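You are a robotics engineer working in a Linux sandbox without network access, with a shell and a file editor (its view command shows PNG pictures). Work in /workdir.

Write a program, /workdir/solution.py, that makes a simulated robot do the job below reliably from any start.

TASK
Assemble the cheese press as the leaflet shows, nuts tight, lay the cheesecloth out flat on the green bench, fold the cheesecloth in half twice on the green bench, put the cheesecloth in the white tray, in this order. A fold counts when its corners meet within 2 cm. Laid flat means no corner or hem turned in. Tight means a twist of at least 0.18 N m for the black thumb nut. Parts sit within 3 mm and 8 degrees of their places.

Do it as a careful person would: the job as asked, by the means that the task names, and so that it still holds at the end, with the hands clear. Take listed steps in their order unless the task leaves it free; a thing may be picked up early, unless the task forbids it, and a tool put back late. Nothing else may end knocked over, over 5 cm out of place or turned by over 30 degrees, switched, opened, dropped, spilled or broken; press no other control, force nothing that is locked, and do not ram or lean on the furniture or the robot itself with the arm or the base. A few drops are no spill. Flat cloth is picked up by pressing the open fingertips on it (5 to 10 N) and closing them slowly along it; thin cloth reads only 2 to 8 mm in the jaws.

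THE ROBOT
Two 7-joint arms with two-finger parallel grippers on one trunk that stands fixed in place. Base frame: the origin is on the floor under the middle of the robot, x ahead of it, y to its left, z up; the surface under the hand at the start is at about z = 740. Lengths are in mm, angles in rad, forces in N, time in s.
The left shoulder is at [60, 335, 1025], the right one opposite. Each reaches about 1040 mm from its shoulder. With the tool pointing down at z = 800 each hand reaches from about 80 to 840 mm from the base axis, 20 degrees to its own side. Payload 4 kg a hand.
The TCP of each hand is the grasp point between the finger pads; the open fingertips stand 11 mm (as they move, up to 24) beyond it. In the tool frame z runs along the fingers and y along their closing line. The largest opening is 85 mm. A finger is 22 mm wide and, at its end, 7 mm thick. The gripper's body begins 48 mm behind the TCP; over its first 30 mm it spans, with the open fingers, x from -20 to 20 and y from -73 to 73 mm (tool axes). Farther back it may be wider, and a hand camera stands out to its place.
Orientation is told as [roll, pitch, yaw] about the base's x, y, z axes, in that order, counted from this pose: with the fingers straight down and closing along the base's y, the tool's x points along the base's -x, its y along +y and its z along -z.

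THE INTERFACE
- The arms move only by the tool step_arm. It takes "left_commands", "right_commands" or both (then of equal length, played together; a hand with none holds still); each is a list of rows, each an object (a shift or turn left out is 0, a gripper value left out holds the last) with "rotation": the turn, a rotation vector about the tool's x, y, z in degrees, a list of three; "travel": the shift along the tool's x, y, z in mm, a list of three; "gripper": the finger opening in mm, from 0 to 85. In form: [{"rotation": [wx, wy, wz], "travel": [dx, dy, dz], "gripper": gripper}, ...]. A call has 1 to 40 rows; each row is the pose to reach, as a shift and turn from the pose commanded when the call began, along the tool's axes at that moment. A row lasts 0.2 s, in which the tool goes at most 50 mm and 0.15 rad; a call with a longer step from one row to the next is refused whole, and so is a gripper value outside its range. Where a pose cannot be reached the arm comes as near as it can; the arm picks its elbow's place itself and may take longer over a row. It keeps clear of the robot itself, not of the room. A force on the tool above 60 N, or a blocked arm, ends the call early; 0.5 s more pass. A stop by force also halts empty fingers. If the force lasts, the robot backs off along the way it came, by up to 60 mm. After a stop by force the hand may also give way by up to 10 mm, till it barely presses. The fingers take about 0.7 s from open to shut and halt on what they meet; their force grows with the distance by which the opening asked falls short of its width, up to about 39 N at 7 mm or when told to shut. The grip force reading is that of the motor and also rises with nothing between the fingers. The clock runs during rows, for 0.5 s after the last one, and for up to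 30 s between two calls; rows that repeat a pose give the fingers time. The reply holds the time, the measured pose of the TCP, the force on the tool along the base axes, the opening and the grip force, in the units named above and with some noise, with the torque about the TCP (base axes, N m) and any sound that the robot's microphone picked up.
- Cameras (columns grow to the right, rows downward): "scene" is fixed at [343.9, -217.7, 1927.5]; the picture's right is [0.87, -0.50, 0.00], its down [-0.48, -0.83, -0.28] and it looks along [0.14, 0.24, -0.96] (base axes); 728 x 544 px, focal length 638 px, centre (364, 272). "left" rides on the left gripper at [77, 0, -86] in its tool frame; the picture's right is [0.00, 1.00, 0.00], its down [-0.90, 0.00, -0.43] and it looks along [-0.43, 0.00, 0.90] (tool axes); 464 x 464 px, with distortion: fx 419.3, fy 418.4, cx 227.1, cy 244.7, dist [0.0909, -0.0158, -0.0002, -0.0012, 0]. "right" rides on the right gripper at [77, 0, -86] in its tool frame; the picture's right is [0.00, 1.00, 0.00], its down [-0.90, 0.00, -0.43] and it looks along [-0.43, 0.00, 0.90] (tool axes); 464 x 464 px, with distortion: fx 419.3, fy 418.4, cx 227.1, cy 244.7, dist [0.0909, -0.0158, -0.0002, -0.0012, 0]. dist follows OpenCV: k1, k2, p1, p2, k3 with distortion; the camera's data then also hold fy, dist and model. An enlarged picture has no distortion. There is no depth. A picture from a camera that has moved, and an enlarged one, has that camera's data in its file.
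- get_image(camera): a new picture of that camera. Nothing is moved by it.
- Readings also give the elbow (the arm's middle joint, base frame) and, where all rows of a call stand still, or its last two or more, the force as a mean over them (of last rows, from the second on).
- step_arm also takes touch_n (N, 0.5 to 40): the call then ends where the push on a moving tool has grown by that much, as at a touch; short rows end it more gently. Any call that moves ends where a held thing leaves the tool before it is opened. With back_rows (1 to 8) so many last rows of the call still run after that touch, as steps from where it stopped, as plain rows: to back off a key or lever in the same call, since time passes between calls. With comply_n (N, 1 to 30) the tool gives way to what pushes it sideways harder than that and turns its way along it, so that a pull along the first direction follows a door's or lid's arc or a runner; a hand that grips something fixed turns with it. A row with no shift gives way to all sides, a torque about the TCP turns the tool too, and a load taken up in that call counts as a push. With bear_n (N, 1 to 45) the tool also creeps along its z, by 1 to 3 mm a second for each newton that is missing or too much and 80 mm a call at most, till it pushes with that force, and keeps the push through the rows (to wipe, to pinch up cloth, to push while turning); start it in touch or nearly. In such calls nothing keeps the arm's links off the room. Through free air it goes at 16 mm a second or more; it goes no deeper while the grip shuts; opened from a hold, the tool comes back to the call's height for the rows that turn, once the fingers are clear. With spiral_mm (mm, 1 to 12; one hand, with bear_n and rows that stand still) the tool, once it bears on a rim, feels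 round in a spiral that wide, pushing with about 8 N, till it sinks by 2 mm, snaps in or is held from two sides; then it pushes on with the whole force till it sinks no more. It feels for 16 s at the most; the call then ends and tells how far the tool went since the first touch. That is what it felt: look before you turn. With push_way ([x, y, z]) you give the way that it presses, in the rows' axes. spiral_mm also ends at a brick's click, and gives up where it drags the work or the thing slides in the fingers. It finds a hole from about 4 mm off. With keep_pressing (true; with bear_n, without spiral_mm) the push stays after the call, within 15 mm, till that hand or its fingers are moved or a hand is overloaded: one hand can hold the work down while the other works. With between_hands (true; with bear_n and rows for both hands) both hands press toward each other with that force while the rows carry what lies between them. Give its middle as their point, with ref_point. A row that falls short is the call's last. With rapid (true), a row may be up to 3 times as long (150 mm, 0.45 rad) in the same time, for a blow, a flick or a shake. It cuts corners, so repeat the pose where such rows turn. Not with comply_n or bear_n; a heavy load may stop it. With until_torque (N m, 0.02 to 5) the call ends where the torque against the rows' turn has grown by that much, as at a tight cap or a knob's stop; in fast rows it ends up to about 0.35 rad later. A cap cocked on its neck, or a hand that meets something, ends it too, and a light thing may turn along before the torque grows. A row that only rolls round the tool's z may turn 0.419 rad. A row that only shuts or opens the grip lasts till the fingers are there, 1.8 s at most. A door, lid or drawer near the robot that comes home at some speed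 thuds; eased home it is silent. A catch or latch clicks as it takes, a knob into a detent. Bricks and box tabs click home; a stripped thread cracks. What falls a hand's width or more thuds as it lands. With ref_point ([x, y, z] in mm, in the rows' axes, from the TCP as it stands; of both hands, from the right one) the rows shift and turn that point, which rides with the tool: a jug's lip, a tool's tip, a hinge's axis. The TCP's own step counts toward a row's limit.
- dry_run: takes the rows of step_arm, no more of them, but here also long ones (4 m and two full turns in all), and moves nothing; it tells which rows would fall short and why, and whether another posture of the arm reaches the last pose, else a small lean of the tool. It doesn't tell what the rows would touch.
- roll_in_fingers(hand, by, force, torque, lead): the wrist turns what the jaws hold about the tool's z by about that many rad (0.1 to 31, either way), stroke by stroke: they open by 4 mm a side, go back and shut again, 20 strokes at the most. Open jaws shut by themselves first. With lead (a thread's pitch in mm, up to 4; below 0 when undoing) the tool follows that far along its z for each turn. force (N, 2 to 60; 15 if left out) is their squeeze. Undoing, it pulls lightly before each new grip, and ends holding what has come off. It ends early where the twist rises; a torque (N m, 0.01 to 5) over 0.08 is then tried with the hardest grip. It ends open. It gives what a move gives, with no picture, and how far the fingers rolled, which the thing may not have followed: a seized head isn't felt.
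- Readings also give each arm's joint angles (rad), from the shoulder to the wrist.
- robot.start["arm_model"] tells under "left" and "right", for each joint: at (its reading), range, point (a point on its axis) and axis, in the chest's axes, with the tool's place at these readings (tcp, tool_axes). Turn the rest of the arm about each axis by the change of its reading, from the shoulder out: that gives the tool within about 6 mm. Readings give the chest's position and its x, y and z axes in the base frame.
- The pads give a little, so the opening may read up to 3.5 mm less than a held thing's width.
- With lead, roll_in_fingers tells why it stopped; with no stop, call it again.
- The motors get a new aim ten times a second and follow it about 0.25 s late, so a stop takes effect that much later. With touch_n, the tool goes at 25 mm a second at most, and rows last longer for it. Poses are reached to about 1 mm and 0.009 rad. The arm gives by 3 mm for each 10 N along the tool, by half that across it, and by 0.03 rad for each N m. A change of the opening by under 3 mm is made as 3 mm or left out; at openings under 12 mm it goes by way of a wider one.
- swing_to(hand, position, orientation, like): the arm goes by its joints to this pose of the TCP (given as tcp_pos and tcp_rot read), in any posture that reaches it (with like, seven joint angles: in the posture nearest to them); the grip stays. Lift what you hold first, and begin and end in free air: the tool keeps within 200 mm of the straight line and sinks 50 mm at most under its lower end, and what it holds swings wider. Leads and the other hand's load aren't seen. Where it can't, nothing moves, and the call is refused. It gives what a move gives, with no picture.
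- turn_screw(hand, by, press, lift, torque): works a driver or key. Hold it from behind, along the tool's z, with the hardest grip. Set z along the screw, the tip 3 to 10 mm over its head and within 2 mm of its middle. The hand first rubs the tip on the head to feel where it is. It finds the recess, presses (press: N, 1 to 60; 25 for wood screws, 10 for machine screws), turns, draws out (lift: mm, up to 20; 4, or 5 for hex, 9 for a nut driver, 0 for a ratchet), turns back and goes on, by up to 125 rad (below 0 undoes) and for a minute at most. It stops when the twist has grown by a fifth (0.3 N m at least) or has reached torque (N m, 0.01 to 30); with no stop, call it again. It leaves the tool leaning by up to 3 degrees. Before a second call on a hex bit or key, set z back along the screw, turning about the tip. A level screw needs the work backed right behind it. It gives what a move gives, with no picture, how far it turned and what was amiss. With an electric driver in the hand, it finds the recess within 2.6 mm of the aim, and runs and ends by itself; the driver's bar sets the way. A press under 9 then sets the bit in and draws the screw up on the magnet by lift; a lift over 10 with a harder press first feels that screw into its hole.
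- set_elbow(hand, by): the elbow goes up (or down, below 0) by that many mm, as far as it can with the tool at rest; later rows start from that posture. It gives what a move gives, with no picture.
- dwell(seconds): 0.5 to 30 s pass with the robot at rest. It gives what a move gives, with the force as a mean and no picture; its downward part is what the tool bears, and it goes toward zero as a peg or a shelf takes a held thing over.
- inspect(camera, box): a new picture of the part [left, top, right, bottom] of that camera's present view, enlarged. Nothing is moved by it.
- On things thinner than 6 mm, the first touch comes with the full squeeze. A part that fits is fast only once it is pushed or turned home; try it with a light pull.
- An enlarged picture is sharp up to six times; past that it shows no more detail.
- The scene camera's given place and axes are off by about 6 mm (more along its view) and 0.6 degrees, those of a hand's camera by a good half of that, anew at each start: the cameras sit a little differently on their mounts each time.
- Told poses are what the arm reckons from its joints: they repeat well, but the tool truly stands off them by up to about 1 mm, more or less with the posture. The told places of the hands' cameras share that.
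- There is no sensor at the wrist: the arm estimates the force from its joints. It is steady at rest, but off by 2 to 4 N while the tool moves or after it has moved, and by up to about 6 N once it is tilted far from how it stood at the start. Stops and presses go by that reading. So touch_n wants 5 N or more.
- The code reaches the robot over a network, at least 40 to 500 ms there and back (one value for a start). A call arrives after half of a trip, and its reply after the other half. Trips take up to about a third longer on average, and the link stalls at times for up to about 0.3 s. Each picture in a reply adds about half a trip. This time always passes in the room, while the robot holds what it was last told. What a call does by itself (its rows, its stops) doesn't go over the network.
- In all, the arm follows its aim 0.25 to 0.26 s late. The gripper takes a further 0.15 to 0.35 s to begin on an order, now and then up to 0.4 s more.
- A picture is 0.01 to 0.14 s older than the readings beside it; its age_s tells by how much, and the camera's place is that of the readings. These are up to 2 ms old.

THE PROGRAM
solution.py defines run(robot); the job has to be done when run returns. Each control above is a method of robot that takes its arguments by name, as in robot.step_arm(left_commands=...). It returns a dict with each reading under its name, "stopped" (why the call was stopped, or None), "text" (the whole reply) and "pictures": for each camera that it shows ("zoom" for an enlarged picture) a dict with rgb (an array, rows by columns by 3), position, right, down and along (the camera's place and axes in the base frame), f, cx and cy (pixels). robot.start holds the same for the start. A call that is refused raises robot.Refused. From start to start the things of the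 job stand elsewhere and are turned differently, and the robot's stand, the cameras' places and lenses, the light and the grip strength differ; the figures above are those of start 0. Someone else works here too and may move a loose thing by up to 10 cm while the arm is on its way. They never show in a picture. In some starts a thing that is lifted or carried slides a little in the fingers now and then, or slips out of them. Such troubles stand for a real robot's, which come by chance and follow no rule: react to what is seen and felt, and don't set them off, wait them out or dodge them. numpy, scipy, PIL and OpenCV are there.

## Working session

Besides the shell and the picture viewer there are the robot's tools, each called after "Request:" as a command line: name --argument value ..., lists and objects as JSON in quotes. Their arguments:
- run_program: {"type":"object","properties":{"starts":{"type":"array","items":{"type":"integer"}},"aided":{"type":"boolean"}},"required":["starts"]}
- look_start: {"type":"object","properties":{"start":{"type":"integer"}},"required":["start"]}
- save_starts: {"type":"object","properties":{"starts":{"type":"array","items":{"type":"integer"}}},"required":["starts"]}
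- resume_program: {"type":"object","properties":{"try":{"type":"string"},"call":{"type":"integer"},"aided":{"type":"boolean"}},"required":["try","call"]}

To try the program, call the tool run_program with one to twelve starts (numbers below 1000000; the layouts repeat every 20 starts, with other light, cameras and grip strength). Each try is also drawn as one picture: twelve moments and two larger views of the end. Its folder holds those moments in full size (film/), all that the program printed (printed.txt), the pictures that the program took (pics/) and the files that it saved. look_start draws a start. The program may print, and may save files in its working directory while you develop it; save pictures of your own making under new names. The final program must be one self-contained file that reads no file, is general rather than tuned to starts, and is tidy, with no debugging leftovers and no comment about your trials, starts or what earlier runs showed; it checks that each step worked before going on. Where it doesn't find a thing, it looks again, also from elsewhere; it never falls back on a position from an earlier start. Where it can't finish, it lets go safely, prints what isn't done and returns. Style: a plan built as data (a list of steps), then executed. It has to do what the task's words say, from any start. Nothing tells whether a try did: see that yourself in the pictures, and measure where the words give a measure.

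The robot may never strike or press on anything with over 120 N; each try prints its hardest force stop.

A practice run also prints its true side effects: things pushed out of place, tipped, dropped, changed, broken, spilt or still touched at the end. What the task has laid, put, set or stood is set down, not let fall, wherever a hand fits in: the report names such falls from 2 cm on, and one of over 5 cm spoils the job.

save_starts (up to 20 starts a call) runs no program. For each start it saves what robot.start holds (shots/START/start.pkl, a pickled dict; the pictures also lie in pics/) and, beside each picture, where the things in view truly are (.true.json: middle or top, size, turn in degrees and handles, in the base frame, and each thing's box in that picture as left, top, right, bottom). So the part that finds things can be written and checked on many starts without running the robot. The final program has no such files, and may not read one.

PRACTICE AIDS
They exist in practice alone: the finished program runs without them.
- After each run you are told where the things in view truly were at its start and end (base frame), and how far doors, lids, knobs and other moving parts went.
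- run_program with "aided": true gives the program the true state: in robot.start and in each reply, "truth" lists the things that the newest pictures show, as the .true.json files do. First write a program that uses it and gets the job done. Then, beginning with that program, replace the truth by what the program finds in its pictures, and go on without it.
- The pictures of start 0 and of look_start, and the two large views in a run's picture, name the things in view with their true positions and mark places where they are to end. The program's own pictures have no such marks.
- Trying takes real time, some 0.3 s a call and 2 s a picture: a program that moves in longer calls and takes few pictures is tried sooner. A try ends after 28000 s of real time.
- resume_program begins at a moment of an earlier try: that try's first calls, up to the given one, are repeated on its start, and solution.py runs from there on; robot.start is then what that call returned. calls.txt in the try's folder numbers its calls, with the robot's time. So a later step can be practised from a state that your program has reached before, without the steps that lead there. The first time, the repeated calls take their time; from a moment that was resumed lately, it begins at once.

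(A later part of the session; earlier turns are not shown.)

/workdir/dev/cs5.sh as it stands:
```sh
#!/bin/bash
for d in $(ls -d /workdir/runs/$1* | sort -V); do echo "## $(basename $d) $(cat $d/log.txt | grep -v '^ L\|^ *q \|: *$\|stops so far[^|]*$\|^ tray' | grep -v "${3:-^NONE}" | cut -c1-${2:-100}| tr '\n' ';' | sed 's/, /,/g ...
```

```bash
cd /workdir && cat dev/40_press.py dev/30_parts.py
```

```text
# ---------------------------------------------------------------- the press: finding things

@dataclass(eq=False)
class Part:
    """A part of the press and how it is handled. Heights are counted from its underside.

    The fingers close on width, aside from its axis, with their tips at the height tips. In the base's frame
    it meets its guide at the height mouth and ends at the height seat. It may hang askew in the hand by slack.
    """
    kind: Kind
    width: float
    aside: float
    tips: float
    mouth: float
    seat: float
    slack: float
    footprint: tuple

    @property
    def opening(self):
        return self.width + 20


HOOP_PART = Part(HOOP, width=4.3, aside=41, tips=29, mouth=29, seat=23, slack=0.06, footprint=((0, 55),))
FOLLOWER_PART = Part(FOLLOWER, width=32, aside=0, tips=45, mouth=75, seat=29, slack=0.06, footprint=((0, 50),))
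BAR_PART = Part(BAR, width=30, aside=0, tips=2, mouth=ROD_TOP, seat=99, slack=0.11,
                footprint=((-80, 25), (-45, 25), (0, 42), (45, 25), (80, 25)))
NUT_PART = Part(NUT, width=32, aside=0, tips=5, mouth=ROD_TOP, seat=124, slack=0.12, footprint=((0, 42),))
NUT_RUN = 36.0
NUT_PITCH = 1.25
NUT_TORQUE = 0.35
PRESS_AREA = vec(520, 200, BENCH), 420


def over(point, height, yaw=None):
    """The left hand's pose above a point."""
    yaw = easy_yaw("left", point) if yaw is None else yaw
    return within_reach("left", Pose(at_height(point, height), yaw))


def look_from(job, pose, **options):
    job.arms.travel("left", pose, **options)
    return job.look("left")


def with_press(job, view):
    """Tells the view which parts already stand on the base."""
    view.blockers += [(part.kind.shape, job.base @ Frame(vec(x, 0, part.seat))) for part, x in job.fitted]
    return view


def sight_base(job, view, slack=1.0):
    """Corrects the base's place by this picture. Returns whether it shows the base there."""
    frame = fit([view], BASE.shape, job.base, vec(slack, slack, 0.1, 1e-4, 1e-4, slack / 120), (4 + 3 * slack, 5, 4, 3, 2, 2))
    choices = [(frame, agreement([view], BASE.shape, frame) + 0.05)]
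    if choices[0][1] < 0.55:
        choices.append(find_nearby(view, BASE, job.base, 25))
    frame, rating = max(choices, key=lambda choice: choice[1])
    if rating > 0.5:
        job.base = Frame(at_height(frame.p, BENCH), about_z(frame.yaw))
    return rating > 0.5


def find_base(job):
    """Finds the base from afar and then from above. The first time, this also calibrates the cameras."""
    for seen in find_from_afar(job.survey(), BASE, *PRESS_AREA)[:2]:
        centre = easy_yaw("left", seen.p)
        view = look_from(job, over(seen.p + along(centre) * -20, 965))
        view.blockers += [(part.kind.shape, seen @ Frame(vec(x, 0, part.seat))) for part, x in job.fitted]
        frame, rating = find_nearby(view, BASE, seen, 45)
        if rating < 0.35:
            continue
        if job.base is None:
            views = [view] + [look_from(job, over(frame.p - along(yaw) * 20, height, yaw), height=945)
                              for yaw, height in ((centre + 2.1, 945), (centre - 2.1, 965))]
            frame = fit(views, BASE.shape, frame, vec(8, 8, 0.3, 1e-3, 1e-3, 0.1), (14, 10, 6, 4, 3, 2, 2), job.mounts["left"])
            if agreement(views, BASE.shape, frame) < 0.55:
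                job.mounts["left"][:] = 0
                continue
            job.add_landmark(seen.place(UP * 23), frame.place(UP * 23))
        elif wrap(frame.yaw - job.base.yaw) ** 2 > (PI / 2) ** 2:
            frame = frame @ Frame(np.zeros(3), about_z(PI))
        job.base = frame
        return
    raise Trouble("the base was not found")


def inspect_press(job, x=0.0):
    """A picture of the press from above the place x, with the base's place checked."""
    for _ in range(2):
        spot = job.base.place(vec(x, 0, 0))
        yaw = nearest_yaw(job.base.yaw + PI / 2, easy_yaw("left", spot), PI)
        view = with_press(job, look_from(job, over(spot + along(yaw) * -15, 960, yaw), height=950))
        if sight_base(job, view, slack=3.0):
            return view
        find_base(job)
    raise Trouble("the base cannot be made out")


def rods_of(base):
    return [base.place(vec(x, 0, 0)) for x in (-ROD_X, ROD_X)]


def bring_in_reach(job):
    """Slides the bare base, held by its round boss, till the left hand can stand upright over both rods."""
    def range_of(base):
        return max(norm((rod - shoulder("left"))[:2]) for rod in rods_of(base))

    if range_of(job.base) < 688:
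        return
    arms = job.arms
    away = at_height(job.base.p - shoulder("left"), 0)
    shift = unit(away) * min(0.0, 666 - norm(away))
    for turn in np.linspace(0, wrap(heading(away) + PI / 2 - job.base.yaw, PI), 13):
        if range_of(Frame(job.base.p + shift, about_z(job.base.yaw + turn))) < 676:
            break
    yaw = nearest_yaw(job.base.yaw + PI / 4, easy_yaw("left", job.base.p) - turn / 2, PI / 2)
    grasp = within_reach("left", Pose(job.base.p + UP * (23 + fingertip(85)), yaw))
    arms.travel("left", within_reach("left", grasp.shifted(UP * 130)), grip=85)
    arms.move("left", grasp.shifted(UP * 15), speed=100)
    arms.lower("left", grasp.p[2] - 3)
    arms.move("left", arms.aim["left"].shifted(UP * (fingertip(76) - fingertip(85) + 0.7)), grip=85)
    arms.grip("left", 0)
    if arms.gap("left") > 70:
        arms.move("left", Pose(arms.aim["left"].p + shift, yaw + turn, grasp.lean), speed=40)
    arms.grip("left", 85)
    arms.move("left", within_reach("left", arms.aim["left"].shifted(UP * 140)), speed=120)
    find_base(job)
    if range_of(job.base) > 692:
        raise Trouble("the base is still out of reach")


def elbow_room(job, pose, opening):
    """The least distance of the hand from the base's rods, and of its fingers from the loose nuts."""
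    def flat(points):
        return pose.frame.local(np.array([at_height(point, pose.p[2]) for point in points]).reshape(-1, 3))[:, :2]

    hand = [((77, 0), 34), ((0, 0), 48), ((0, 48), 30), ((0, -48), 30)]
    room = [norm(rod - centre) - radius for rod in flat(rods_of(job.base)) for centre, radius in hand]
    nuts = [nut for nut in flat([nut.p for nut in job.loose_nuts]) if norm(nut) > 22]
    return min(room + [norm(nut - (0, side * (opening / 2 + 4))) - 24 for nut in nuts for side in (-1, 1)])


def grasp_for(job, part, frame):
    """The pose in which the left hand takes a part that lies at frame."""
    axis, easy, lean = frame.R[:, 2], easy_yaw("left", frame.p), np.zeros(3)
    if part.kind.period:
        choices = [(frame.yaw + turn, shift) for turn in (0, PI) for shift in (0, -30, 30)]
        lean = swing(UP, axis) * 0.4 * (frame.tilt > part.slack)
    elif frame.tilt > part.slack:
        choices = [(heading(axis) + turn, 0) for turn in (0, PI)]
    else:
        choices = [(easy + turn * PI / 6, 0) for turn in range(-4, 5)]
    rated = []
    for yaw, shift in choices:
        pinched = frame.place(vec(shift, 0, part.tips + 6)) + along(yaw + PI / 2) * part.aside
        pose = Pose(pinched + turned(lean) @ UP * (fingertip(part.width) - 6), nearest_yaw(yaw, easy), lean)
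        twist = abs(pose.yaw - easy)
        rated.append((min(elbow_room(job, pose, part.opening), 6) - twist - 0.2 * abs(shift) - 100 * (twist > 2.6), pose))
    return within_reach("left", max(rated, key=lambda item: item[0])[1])


def home_in(job, part, guess):
    """Follows a part with the hand's camera till the hand stands over its grasp. Returns its frame, or None."""
    frame, last = guess, None
    for looks in range(4):
        grasp = grasp_for(job, part, frame)
        if looks and norm((grasp.p - last.p)[:2]) < 8 and abs(grasp.yaw - last.yaw) < 0.25:
            return frame
        if looks == 3:
            return None
        height = grasp.p[2] + 45 + part.kind.spread
        view = look_from(job, over(grasp.p - along(grasp.yaw) * 0.2 * part.kind.spread, height, grasp.yaw),
                         height=height if looks else TRAVEL_Z, grip=85)
        frame, rating = find_nearby(view, part.kind, frame, 30)
        if rating < 0.5:
            return None
        last = grasp


def find_part(job, part):
    """Finds a loose part and leaves the left hand above it."""
    def loose(kind):
        found = find_from_afar(job.overview, kind, *PRESS_AREA)
        taken = [job.scene.pixels(job.base.place(vec(x, 0, other.seat + other.kind.shape.face))) for other, x in job.fitted]
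        return [frame for frame in found
                if all(norm(job.scene.pixels(frame.place(UP * kind.shape.face)) - pixel) > 9 for pixel in taken)]

    job.survey()
    job.loose_nuts = loose(NUT)[:2]
    for seen in loose(part.kind)[:4]:
        frame = home_in(job, part, seen)
        if frame is not None:
            top = UP * part.kind.shape.face
            if frame.tilt < part.slack and norm((frame.p - seen.p)[:2]) < 12:
                job.add_landmark(job.scene.on_level(job.scene.pixels(seen.place(top)), frame.place(top)[2]), frame.place(top))
            return frame
    raise Trouble(f"no loose {part.kind.name} was found")


# ---------------------------------------------------------------- the press: putting parts in place

def take(job, part, frame):
    """Picks the part up, and notes where it sits in the tool's frame."""
    arms = job.arms
    grasp = grasp_for(job, part, frame)
    arms.move("left", grasp.shifted(UP * 45), grasp.shifted(UP * 30), grip=part.opening)
    short = arms.lower("left", grasp.p[2])
    if short > 9:
        raise Trouble(f"something is in the way of the fingers at the {part.kind.name}")
    if short > 1.5:
        arms.move("left", arms.aim["left"].shifted(UP * 2))
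    arms.grip("left", 0)
    if not part.width - 3.5 < arms.gap("left") < part.width + 7:
        raise Trouble(f"the fingers missed the {part.kind.name}")
    job.carried = part, arms.tool("left").inverse() @ frame
    if arms.move("left", arms.aim["left"].shifted(UP * 30), speed=80) or arms.gap("left") < part.width - 3.5:
        raise Trouble(f"the {part.kind.name} slipped")


def let_go(job, part):
    job.arms.grip("left", part.opening)
    job.carried = None
    job.arms.move("left", within_reach("left", job.arms.aim["left"].shifted(UP * 45)), speed=120)


def pose_for(held, target):
    """The left hand's pose that brings the part, held so, to target."""
    return Pose.of(target @ held.inverse(), easy_yaw("left", target.p))


def upright(held):
    """The frame of a round part, turned about its own axis so that its x lies along the tool's."""
    axis = held.R[:, 2]
    ahead = unit(vec(-1, 0, 0) + axis * axis[0])
    return Frame(held.p, np.column_stack([ahead, np.cross(axis, ahead), axis]))


def set_down(job):
    """Stands the carried part on a free spot of the bench. Returns about where it is then."""
    part, held = job.carried
    spot = job.free_spot(part.footprint)
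    yaw = nearest_yaw(spot.yaw, easy_yaw("left", spot.p), PI)
    held = upright(held)
    level = pose_for(held, Frame(spot.p, about_z(yaw)))
    pose = Pose(level.p, yaw, level.lean * min(1.0, 0.2 / max(norm(level.lean), 0.2)))
    pose = within_reach("left", pose.shifted(spot.p - (pose.frame @ held).p))
    job.arms.travel("left", pose.shifted(UP * 22))
    job.arms.lower("left", pose.p[2] - 4, touch=6)
    let_go(job, part)
    return Frame(spot.p, about_z(yaw))


def fetch(job, part, frame=None):
    """Gets the part square into the hand. One that lies tilted or awkwardly is first stood on the bench."""
    for _ in range(3):
        frame = frame or find_part(job, part)
        take(job, part, frame)
        if job.carried[1].tilt < part.slack:
            return
        frame = home_in(job, part, set_down(job))
    raise Trouble(f"the {part.kind.name} does not lie level")


def sight_held(job, view):
    """Measures how the carried part sits in the hand now."""
    part, held = job.carried
    tool = job.arms.tool("left")
    tilt = 0.015 if part is NUT_PART else 0.05
    doubt = vec(2, 2, 1.5, tilt, tilt, 0.02 if part.kind.period else 1e-3)
    frames = [fit([view], part.kind.shape, tool @ Frame(held.p + vec(x, 0, z), held.R), doubt, (12, 9, 6, 4, 3, 2, 2))
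              for x, z in ((0, 0), (3, 0), (-3, 0), (0, 4))]
    ratings = [agreement([view], part.kind.shape, frame) - 0.005 * norm(tool.local(frame.p) - held.p) for frame in frames]
    frame = frames[int(np.argmax(ratings))]
    job.carried = part, upright(tool.inverse() @ frame)
    view.blockers.append((part.kind.shape, frame))
    if max(ratings) < 0.35 or job.carried[1].tilt > 2 * part.slack:
        raise Trouble(f"the {part.kind.name} has shifted in the fingers")


def insert(job, part, x):
    """Lowers the carried part onto its seat at the place x along the base, and lets go."""
    arms = job.arms

    def pose_at(height):
        place = job.base.place(vec(x, 0, height))
        yaw = nearest_yaw(job.base.yaw + (PI / 2 if part is NUT_PART else 0), easy_yaw("left", place), PI)
        return pose_for(upright(job.carried[1]), Frame(place, about_z(yaw)))

    for attempt in range(2):
        view = look_from(job, within_reach("left", pose_at(part.mouth + 25)), height=pose_at(ROD_TOP + 25).p[2])
        sight_held(job, view)
        if sight_base(job, with_press(job, view)):
            break
        if attempt:
            raise Trouble("the base cannot be made out")
        find_base(job)
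    arms.settle("left", pose_at(part.mouth + 5))
    floor, speed = pose_at(part.seat).p[2] - 4, 10 if part is NUT_PART else 25
    short = arms.lower("left", floor, speed=speed)
    if short > 7.5:
        arms.play({"left": [arms.aim["left"]] * 2}, bear_n=10, spiral_mm=3)
        short = arms.lower("left", floor, touch=9, speed=speed)
    if part is NUT_PART:
        sight_held(job, job.look("left"))
        short = (arms.tool("left") @ job.carried[1]).p[2] - (BENCH + part.seat - 4)
    if short > 14:
        arms.move("left", pose_at(part.mouth + 10), speed=60)
        raise Trouble(f"the {part.kind.name} does not go in")
    job.fitted.append((part, x))
    let_go(job, part)


def check_seat(job, part, x):
    """Looks at the part's seat. Returns the part's frame if it lies askew there, and whether it sits right."""
    view = inspect_press(job, x)
    view.blockers.pop(1 + job.fitted.index((part, x)))
    seat, shape = job.base @ Frame(vec(x, 0, part.seat)), part.kind.shape
    doubt = vec(1.5, 1.5, 2, 0.01, 0.01, 0.01 if part.kind.period else 1e-3)
    if part is NUT_PART:
        frames = [fit([view], shape, Frame(seat.p + UP * rise), doubt) for rise in (-7, 0, 7)]
        return None, max(agreement([view], shape, frame) for frame in frames) > 0.5
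    level = fit([view], shape, seat, doubt)
    frame, rating = find_nearby(view, part.kind, seat, 25)
    if agreement([view], shape, level) > max(0.45, rating - 0.06):
        frame = level
    elif rating < 0.57:
        return None, False
    off = seat.local(frame.p)
    return frame, norm(off[:2]) < 2.7 and abs(off[2]) < 3.5 and frame.tilt < 0.06


def install(job, part, x=0.0):
    """Puts a part on the press and checks that it sits there. One left askew on its seat is put in anew."""
    frame = None
    for _ in range(3):
        if (part, x) not in job.fitted:
            fetch(job, part, frame)
            insert(job, part, x)
        frame, seated = check_seat(job, part, x)
        if seated:
            return
        job.fitted.remove((part, x))
    raise Trouble(f"the {part.kind.name} does not sit right")


# ---------------------------------------------------------------- the press: the nuts

def steady_base(job):
    """Holds the base down with the right hand's fingertips, so that it cannot turn with a nut."""
    arms = job.arms
    inspect_press(job)
    corners = [job.base.place(vec(x, y, 23)) for x in (-84, 84) for y in (-46, 46)]
    spot = min(corners, key=lambda corner: norm(corner - shoulder("right")))
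    back = unit(at_height(shoulder("right") - spot, 0))
    pose = Pose(spot + back * 15.6 + UP * 21.6, easy_yaw("right", spot), 1.05 * np.cross(UP, back))
    arms.move("left", within_reach("left", arms.aim["left"].at(1010)))
    arms.travel("right", pose.shifted(back * 70 + UP * 70), grip=0)
    arms.move("right", pose.shifted(UP * 12), pose.shifted(UP * 3), speed=100)
    arms.press_down({"right": [arms.aim["right"]] * 6}, 25, keep_pressing=True)
    if norm(arms.tool("right").p - pose.p) > 9:
        raise Trouble("the right hand did not come to rest on the base")


def release_base(job):
    arms = job.arms
    arms.resync("right")
    lifted = arms.aim["right"].shifted(UP * 12)
    arms.move("right", lifted, lifted.shifted(UP * 20 - 90 * lifted.frame.R[:, 2]), speed=100)


def turn_nut(job, x):
    """Screws a nut some way down its rod. Returns whether it has come tight on the bar."""
    arms = job.arms
    sunk = min(job.wound[x], NUT_RUN) * NUT_PITCH / (2 * PI)
    grasp = job.base.place(vec(x, 0, NUT_PART.seat - sunk + NUT_PART.tips + fingertip(NUT_PART.width)))
    arms.travel("left", Pose(grasp + UP * 35, easy_yaw("left", grasp)), height=940, grip=NUT_PART.opening - 8)
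    arms.settle("left", Pose(grasp, easy_yaw("left", grasp)))
    reply = arms.call("roll_in_fingers", hand="left", by=float(np.clip(NUT_RUN - job.wound[x], 5, 15)),
                      torque=NUT_TORQUE, lead=NUT_PITCH)
    arms.resync("left")
    let_go(job, NUT_PART)
    if "nothing" in (reply["stopped"] or ""):
        raise Trouble("the fingers missed the nut")
    job.wound[x] += reply["fingers rolled"]
    return "torque asked for" in (reply["stopped"] or "") and job.wound[x] > NUT_RUN - 12


def tighten_nuts(job):
    """Screws the two nuts down by turns, so that the bar stays level, till both are tight."""
    steady_base(job)
    tight = [False]
    for x in (-ROD_X, ROD_X) * 8:
        tight.append(turn_nut(job, x))
        if all(tight[-2:]):
            release_base(job)
            if not all(check_seat(job, NUT_PART, x)[1] for x in job.wound):
                raise Trouble("a nut is not on its rod")
            return
    raise Trouble("the nuts do not come tight")


# ---------------------------------------------------------------- the things of the job

def ring(radius, z):
    return np.array([along(i * PI / 6) * radius + UP * z for i in range(12)])


ROD_X = 72.0
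ROD_TOP = 140.0
RODS = [body for x in (-ROD_X, ROD_X) for body in (Round(3.9, 24.2, ROD_TOP, x), Round(6.9, 24.1, 24.2, x))]
BAR_HOLES = [Round(4.85, 0.2, 17.9, x) for x in (-ROD_X, ROD_X)]

BASE = Kind("base", Shape([Block((-99.6, -59.5, 3.2), (99.6, 59.5, 22.7)), Round(38.1, 22.7, 26.8), *RODS], face=22.7),
            rest=BENCH, spread=118, patch=ring(50, 23), tint=(0.39, -0.16), period=PI)
HOOP = Kind("hoop", Shape([Round(43.1, 0.8, 51.6)], [Round(38.9, 0.8, 51.6)], face=51.6),
            rest=BENCH + 9, spread=45, patch=ring(41, 52), tint=(0.14, 0.18), tilt=0.2)
FOLLOWER = Kind("follower", Shape([Round(37.5, 0.2, 13.2), Round(15.9, 13.2, 70.0)], face=13.2, spacing=3.0),
                rest=BENCH + 9, spread=45, patch=ring(27, 13), tint=(0.42, -0.18), tilt=0.2)
BAR = Kind("bar", Shape([Block((-92.1, -15.1, 0.2), (92.1, 15.1, 17.9))], BAR_HOLES, face=17.9),
           rest=BENCH + 13, spread=95, patch=segment(vec(-60, 0, 18), vec(60, 0, 18), 10)[0], tint=(0.47, 0.03),
           tilt=0.65, period=PI)
NUT = Kind("nut", Shape([Round(15.9, 5.6, 16.4)], [Round(4.05, 5.6, 16.4)], face=16.4, spacing=2.5),
           rest=BENCH + 7, spread=18, patch=ring(10, 16), tint=(0.23, 0.14), tilt=0.7)
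TRAY = Kind("tray", Shape([Block((-120, -120, 0), (120, 120, 30))], [Block((-117, -117, 4), (117, 117, 30))], face=30, spacing=8.0),
            rest=BENCH, spread=170, patch=ring(118, 30), tint=(0.17, 0.11), period=PI / 2)
```

```bash
cd /workdir && dev/cs5.sh 072 130 '^NONE' | cut -c1-900; cat dev/aid.py | head -60; cat dev/g.py
```

```text
## 072_start18 V {}; g 1.6 1.6; g 1.6 1.6;F0 [308,308] K [159,-152] [154,159] [-163,153] [-151,-149] 0.99; g 1.9 1.9; g 1.9 1.9;F1 [155,319] miss [1,-9,0] [10,-13,1] gap [0,16]; !! swing_to was refused: it found no way there; nothing moved; #87 step_arm: right hand out of reach,: row 27 (row 27: the arm would meet the other arm; short;fold the cloth in half again: the right hand did not get through: out of reach;Not done: fold the cloth in half again; put the cloth in the tray; 
## 072_start19 V {}; g 2.0 2.5; g 2.0 2.5;F0 [311,309] K [160,-157] [160,158] [-158,147] [-154,-163] 0.99; g 5.3 4.8; g 2.0 2.0;F1 [155,318] miss [12,-21,0] [2,-6,-2] gap [0,8]; g 3.6 8.4; held x [72,75,74,62] y [-129,151,157,-110] z [2,4,6,1]; g 3.1 2.0; hang x [71,71,74,62] y [158,179,181,170] z [40,47,42,49]; down x [82,75,75,72] y [75,78,82,81] z [1,12,14,11];F2 [157,160] SPREAD 11/16 x [6,-1,-1,-4] y [-4,-1,4,2] z [1,12,14,11]; g 1.7; #115 step_arm: stopped in row 3 (right hand): the held thing left the tool; g 0.3;put the cloth in the tray: the right hand does not hold the cloth;Not done: put the cloth in the tray; 
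## 072_start22 V {}; g 0.3 1.7;lay the cloth out flat: the left hand does not hold the cloth; g 2.0 2.3; g 2.0 2.3;F0 [314,313] K [162,-156] [160,157] [-157,143] [-151,-162] 1.0; g 4.3 2.0; #90 step_arm: stopped in row 4 (left hand): the held thing left the tool; g 0.0 2.0;fold the cloth in half: the left hand does not hold the cloth;Not done: fold the cloth in half; fold the cloth in half again; put the cloth in the tray; 
## 072_start25 V {'splay': 0.36,'inset': 15}; g 2.4 1.6; g 2.4 1.6;F0 [312,310] K [159,-154] [157,159] [-159,146] [-154,-161] 0.99; g 2.0 1.6; g 2.0 1.6;F1 [156,318] miss [4,-1,0] [5,-6,-2] gap [0,7]; g 4.8 2.0; held x [73,74,72,75] y [-126,149,156,-130] z [2,4,6,1]; #95 step_arm: stopped in row 4 (left hand): the held thing left the tool; g 0.0 1.6; hang x [-9,-86,-87,-39] y [145,166,167,102] z [6,1,1,1];fold the cloth in half again: the left hand does not hold the cloth;Not done: fold the cloth in half again; put the cloth in the tray; 
## 072_start26 V {'sweep': False}; g 1.6 1.6; g 1.6 1.6;F0 [311,315] K [159,-155] [161,157] [-152,151] [-151,-163] 1.0; g 2.0 2.0; g 2.0 2.0;F1 [156,321] miss [-1,-2,0] [11,-5,0] gap [0,13]; g 2.9 1.6; held x [76,75,66,77] y [-141,135,139,-143] z [5,1,1,3]; g 2.9 1.6; hang x [56,57,53,56] y [150,185,186,151] z [45,46,42,42]; down x [42,63,57,24] y [72,78,83,68] z [1,1,1,1];F2 [153,162] SPREAD 43/43 x [-6,18,13,-25] y [-3,1,7,-4] z [1,1,1,1]; g 3.6; g 2.0; g 2.0;T [146,149] SPREAD 49/49 x [-5,17,12,-24] y [1,-17,4,12] z [5,5,6,5];Done: the press is assembled and the folded cloth lies in the tray.; 
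## 072_start32 V {'sweep': False}; g 2.0 3.2; g 2.0 2.0;F0 [312,311] K [163,-156] [161,160] [-158,148] [-153,-155] 1.0; g 2.0 2.0; g 2.0 2.0;F1 [155,319] miss [5,-2,0] [0,-3,0] gap [0,0]; g 3.2 5.6; held x [78,75,76,74] y [-145,137,140,-144] z [1,6,6,1]; g 3.2 1.6; hang x [78,72,75,78] y [145,186,189,146] z [43,48,44,43]; down x [91,72,76,69] y [50,77,81,48] z [4,4,3,1];F2 [159,161] SPREAD 37/37 x [16,-4,-2,-9] y [-14,10,18,-14] z [4,4,4,1]; g 2.8; g 2.0; g 2.0;T [153,177] SPREAD 40/40 x [18,1,-8,-11] y [-14,-11,12,13] z [6,7,14,5];Done: the press is assembled and the folded cloth lies in the tray.; 
## 072_start73 V {'splay': 0.12,'inset': 11}; g 6.5 2.0; g 1.5 2.0;F0 [311,311] K [162,-155] [158,158] [-156,149] [-153,-158] 0.99; g 2.0 3.5; g 2.0 2.0;F1 [157,318] miss [-5,-4,1] [4,-8,1] gap [8,8]; g 5.5 6.8; held x [75,83,80,80] y [-127,148,154,-123] z [2,3,3,1]; g 2.8 2.0; hang x [71,73,79,75] y [148,189,193,155] z [50,49,45,42]; down x [87,70,72,56] y [53,80,85,66] z [1,4,3,1];F2 [159,158] SPREAD 38/38 x [16,-1,1,-15] y [-20,10,15,-4] z [1,4,3,1]; g 2.8; g 2.5; g 2.5;T [154,157] SPREAD 21/21 x [6,-1,2,-7] y [-11,2,3,6] z [5,8,7,5];Done: the press is assembled and the folded cloth lies in the tray.; 
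import pickle
from PIL import Image
np.set_printoptions(precision=1,suppress=True,linewidth=200)
def proj(c,P):
    d=np.asarray(P,float)-c['position']; z=d@c['along']
    return np.stack([c['cx']+c['f']*(d@c['right'])/z,c['cy']+c['f']*(d@c['down'])/z],-1)
def things(T):
    if isinstance(T,dict): T=T.get('scene',T)
    if isinstance(T,dict): T=T['things']
    return T
def thing(r,n):
    return [t for t in things(r['truth']) if t['name']==n]
_k=[0]
def snap(g,name,c,half=220,z=760):
    sc=g.robot.start['pictures']['scene'] if 'scene' in g.robot.start['pictures'] else SC[0]
    P=np.array([[c[0]+a*half,c[1]+b*half,z] for a in(-1,1) for b in(-1,1)]); u=proj(sc,P)
    box=np.clip([*u.min(0),*u.max(0)],0,[728,544,728,544])
    r=g.call('inspect',camera='scene',box=[int(x) for x in box])
    _k[0]+=1; Image.fromarray(r['pictures']['zoom']['rgb']).save(f's{_k[0]:02d}_{name}.png')
    return r
SC=[None]
def hsnap(g,name,h):
    r=g.call('get_image',camera=h)
    _k[0]+=1; Image.fromarray(r['pictures'][h]['rgb']).save(f's{_k[0]:02d}_{name}.png')
    return r
def state(g,tag,hands=HANDS):
    print(tag,'t',g.reading['time_s'],*[f"{h[0]}: {g.tool(h).p} F{g.force(h)} gap {g.gap(h)} grip {g.reading[h+'_grasp_force']}" for h in hands], g.reading['stopped'] or '')
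import os,re
def startno():
    m=re.search(r'start(\d+)',os.getcwd()); return int(m.group(1)) if m else -1
def cloth(r):
    c=thing(r,'cheesecloth')
    if not c: print('no cloth'); return None
    c=c[0]; print('   cloth',np.array(c['own_corners']).astype(int).tolist(),'top',c['top_z'],'open',c['lies_open']); return np.array(c['own_corners'])
import builtins
_log=open('log.txt','a')
def print(*a,**k):
    builtins.print(*a,file=_log,**k); _log.flush()
_call=Arms.call
def _logged(self,name,**k):
    try: r=_call(self,name,**k)
    except Trouble as e:
        print('  !!',e); raise
    self.ncall=getattr(self,'ncall',0)+1
    if 'left_tcp_pos' in r:
        extra=[l for l in r['text'].split('\n') if not re.match(r'(left_|right_|chest|time_s|(left|right) joints allow)',l)]
        extra=[l.split('; the commanded')[0] for l in extra if 'as much as was asked' not in l and 'amount asked' not in l and not l.startswith('picture')]
        if extra: print(f'  #{self.ncall} {name}:',' | '.join(extra)[:400])
        if any('short' in l for l in extra): print('     q',np.array(r['left_joint angles']).round(2).tolist(),np.array(r['right_joint angles']).round(2).tolist())
    return r
Arms.call=_logged
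import sys,glob
from PIL import Image, ImageDraw
# usage: g.py run px percol-tags starts...
run,px,tags=sys.argv[1],int(sys.argv[2]),sys.argv[3].split(','); starts=sys.argv[4:] or sorted((d.split('start')[1] for d in glob.glob(f'/workdir/runs/{run}_*')),key=int)
W=Image.new('RGB',(px*len(starts),px*len(tags)))
for i,s in enumerate(starts):
    for j,t in enumerate(tags):
        fs=sorted(glob.glob(f'/workdir/runs/{run}_start{s}/s*_{t}.png'))
        if not fs: continue
        im=Image.open(fs[-1]); im.thumbnail((px,px)); ImageDraw.Draw(im).text((3,3),f'{s} {t}',fill='magenta'); W.paste(im,(i*px,j*px))
W.save('/workdir/v/a.png')
```

```bash
cd /workdir && python3 dev/g.py 072 240 zF0,zF1,held,hang,down,zF2,zT >/dev/null 2>&1; ls -la v/a.png
```

```text
-rw-r--r-- 1 agent agent 2175306 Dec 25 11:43 v/a.png
```

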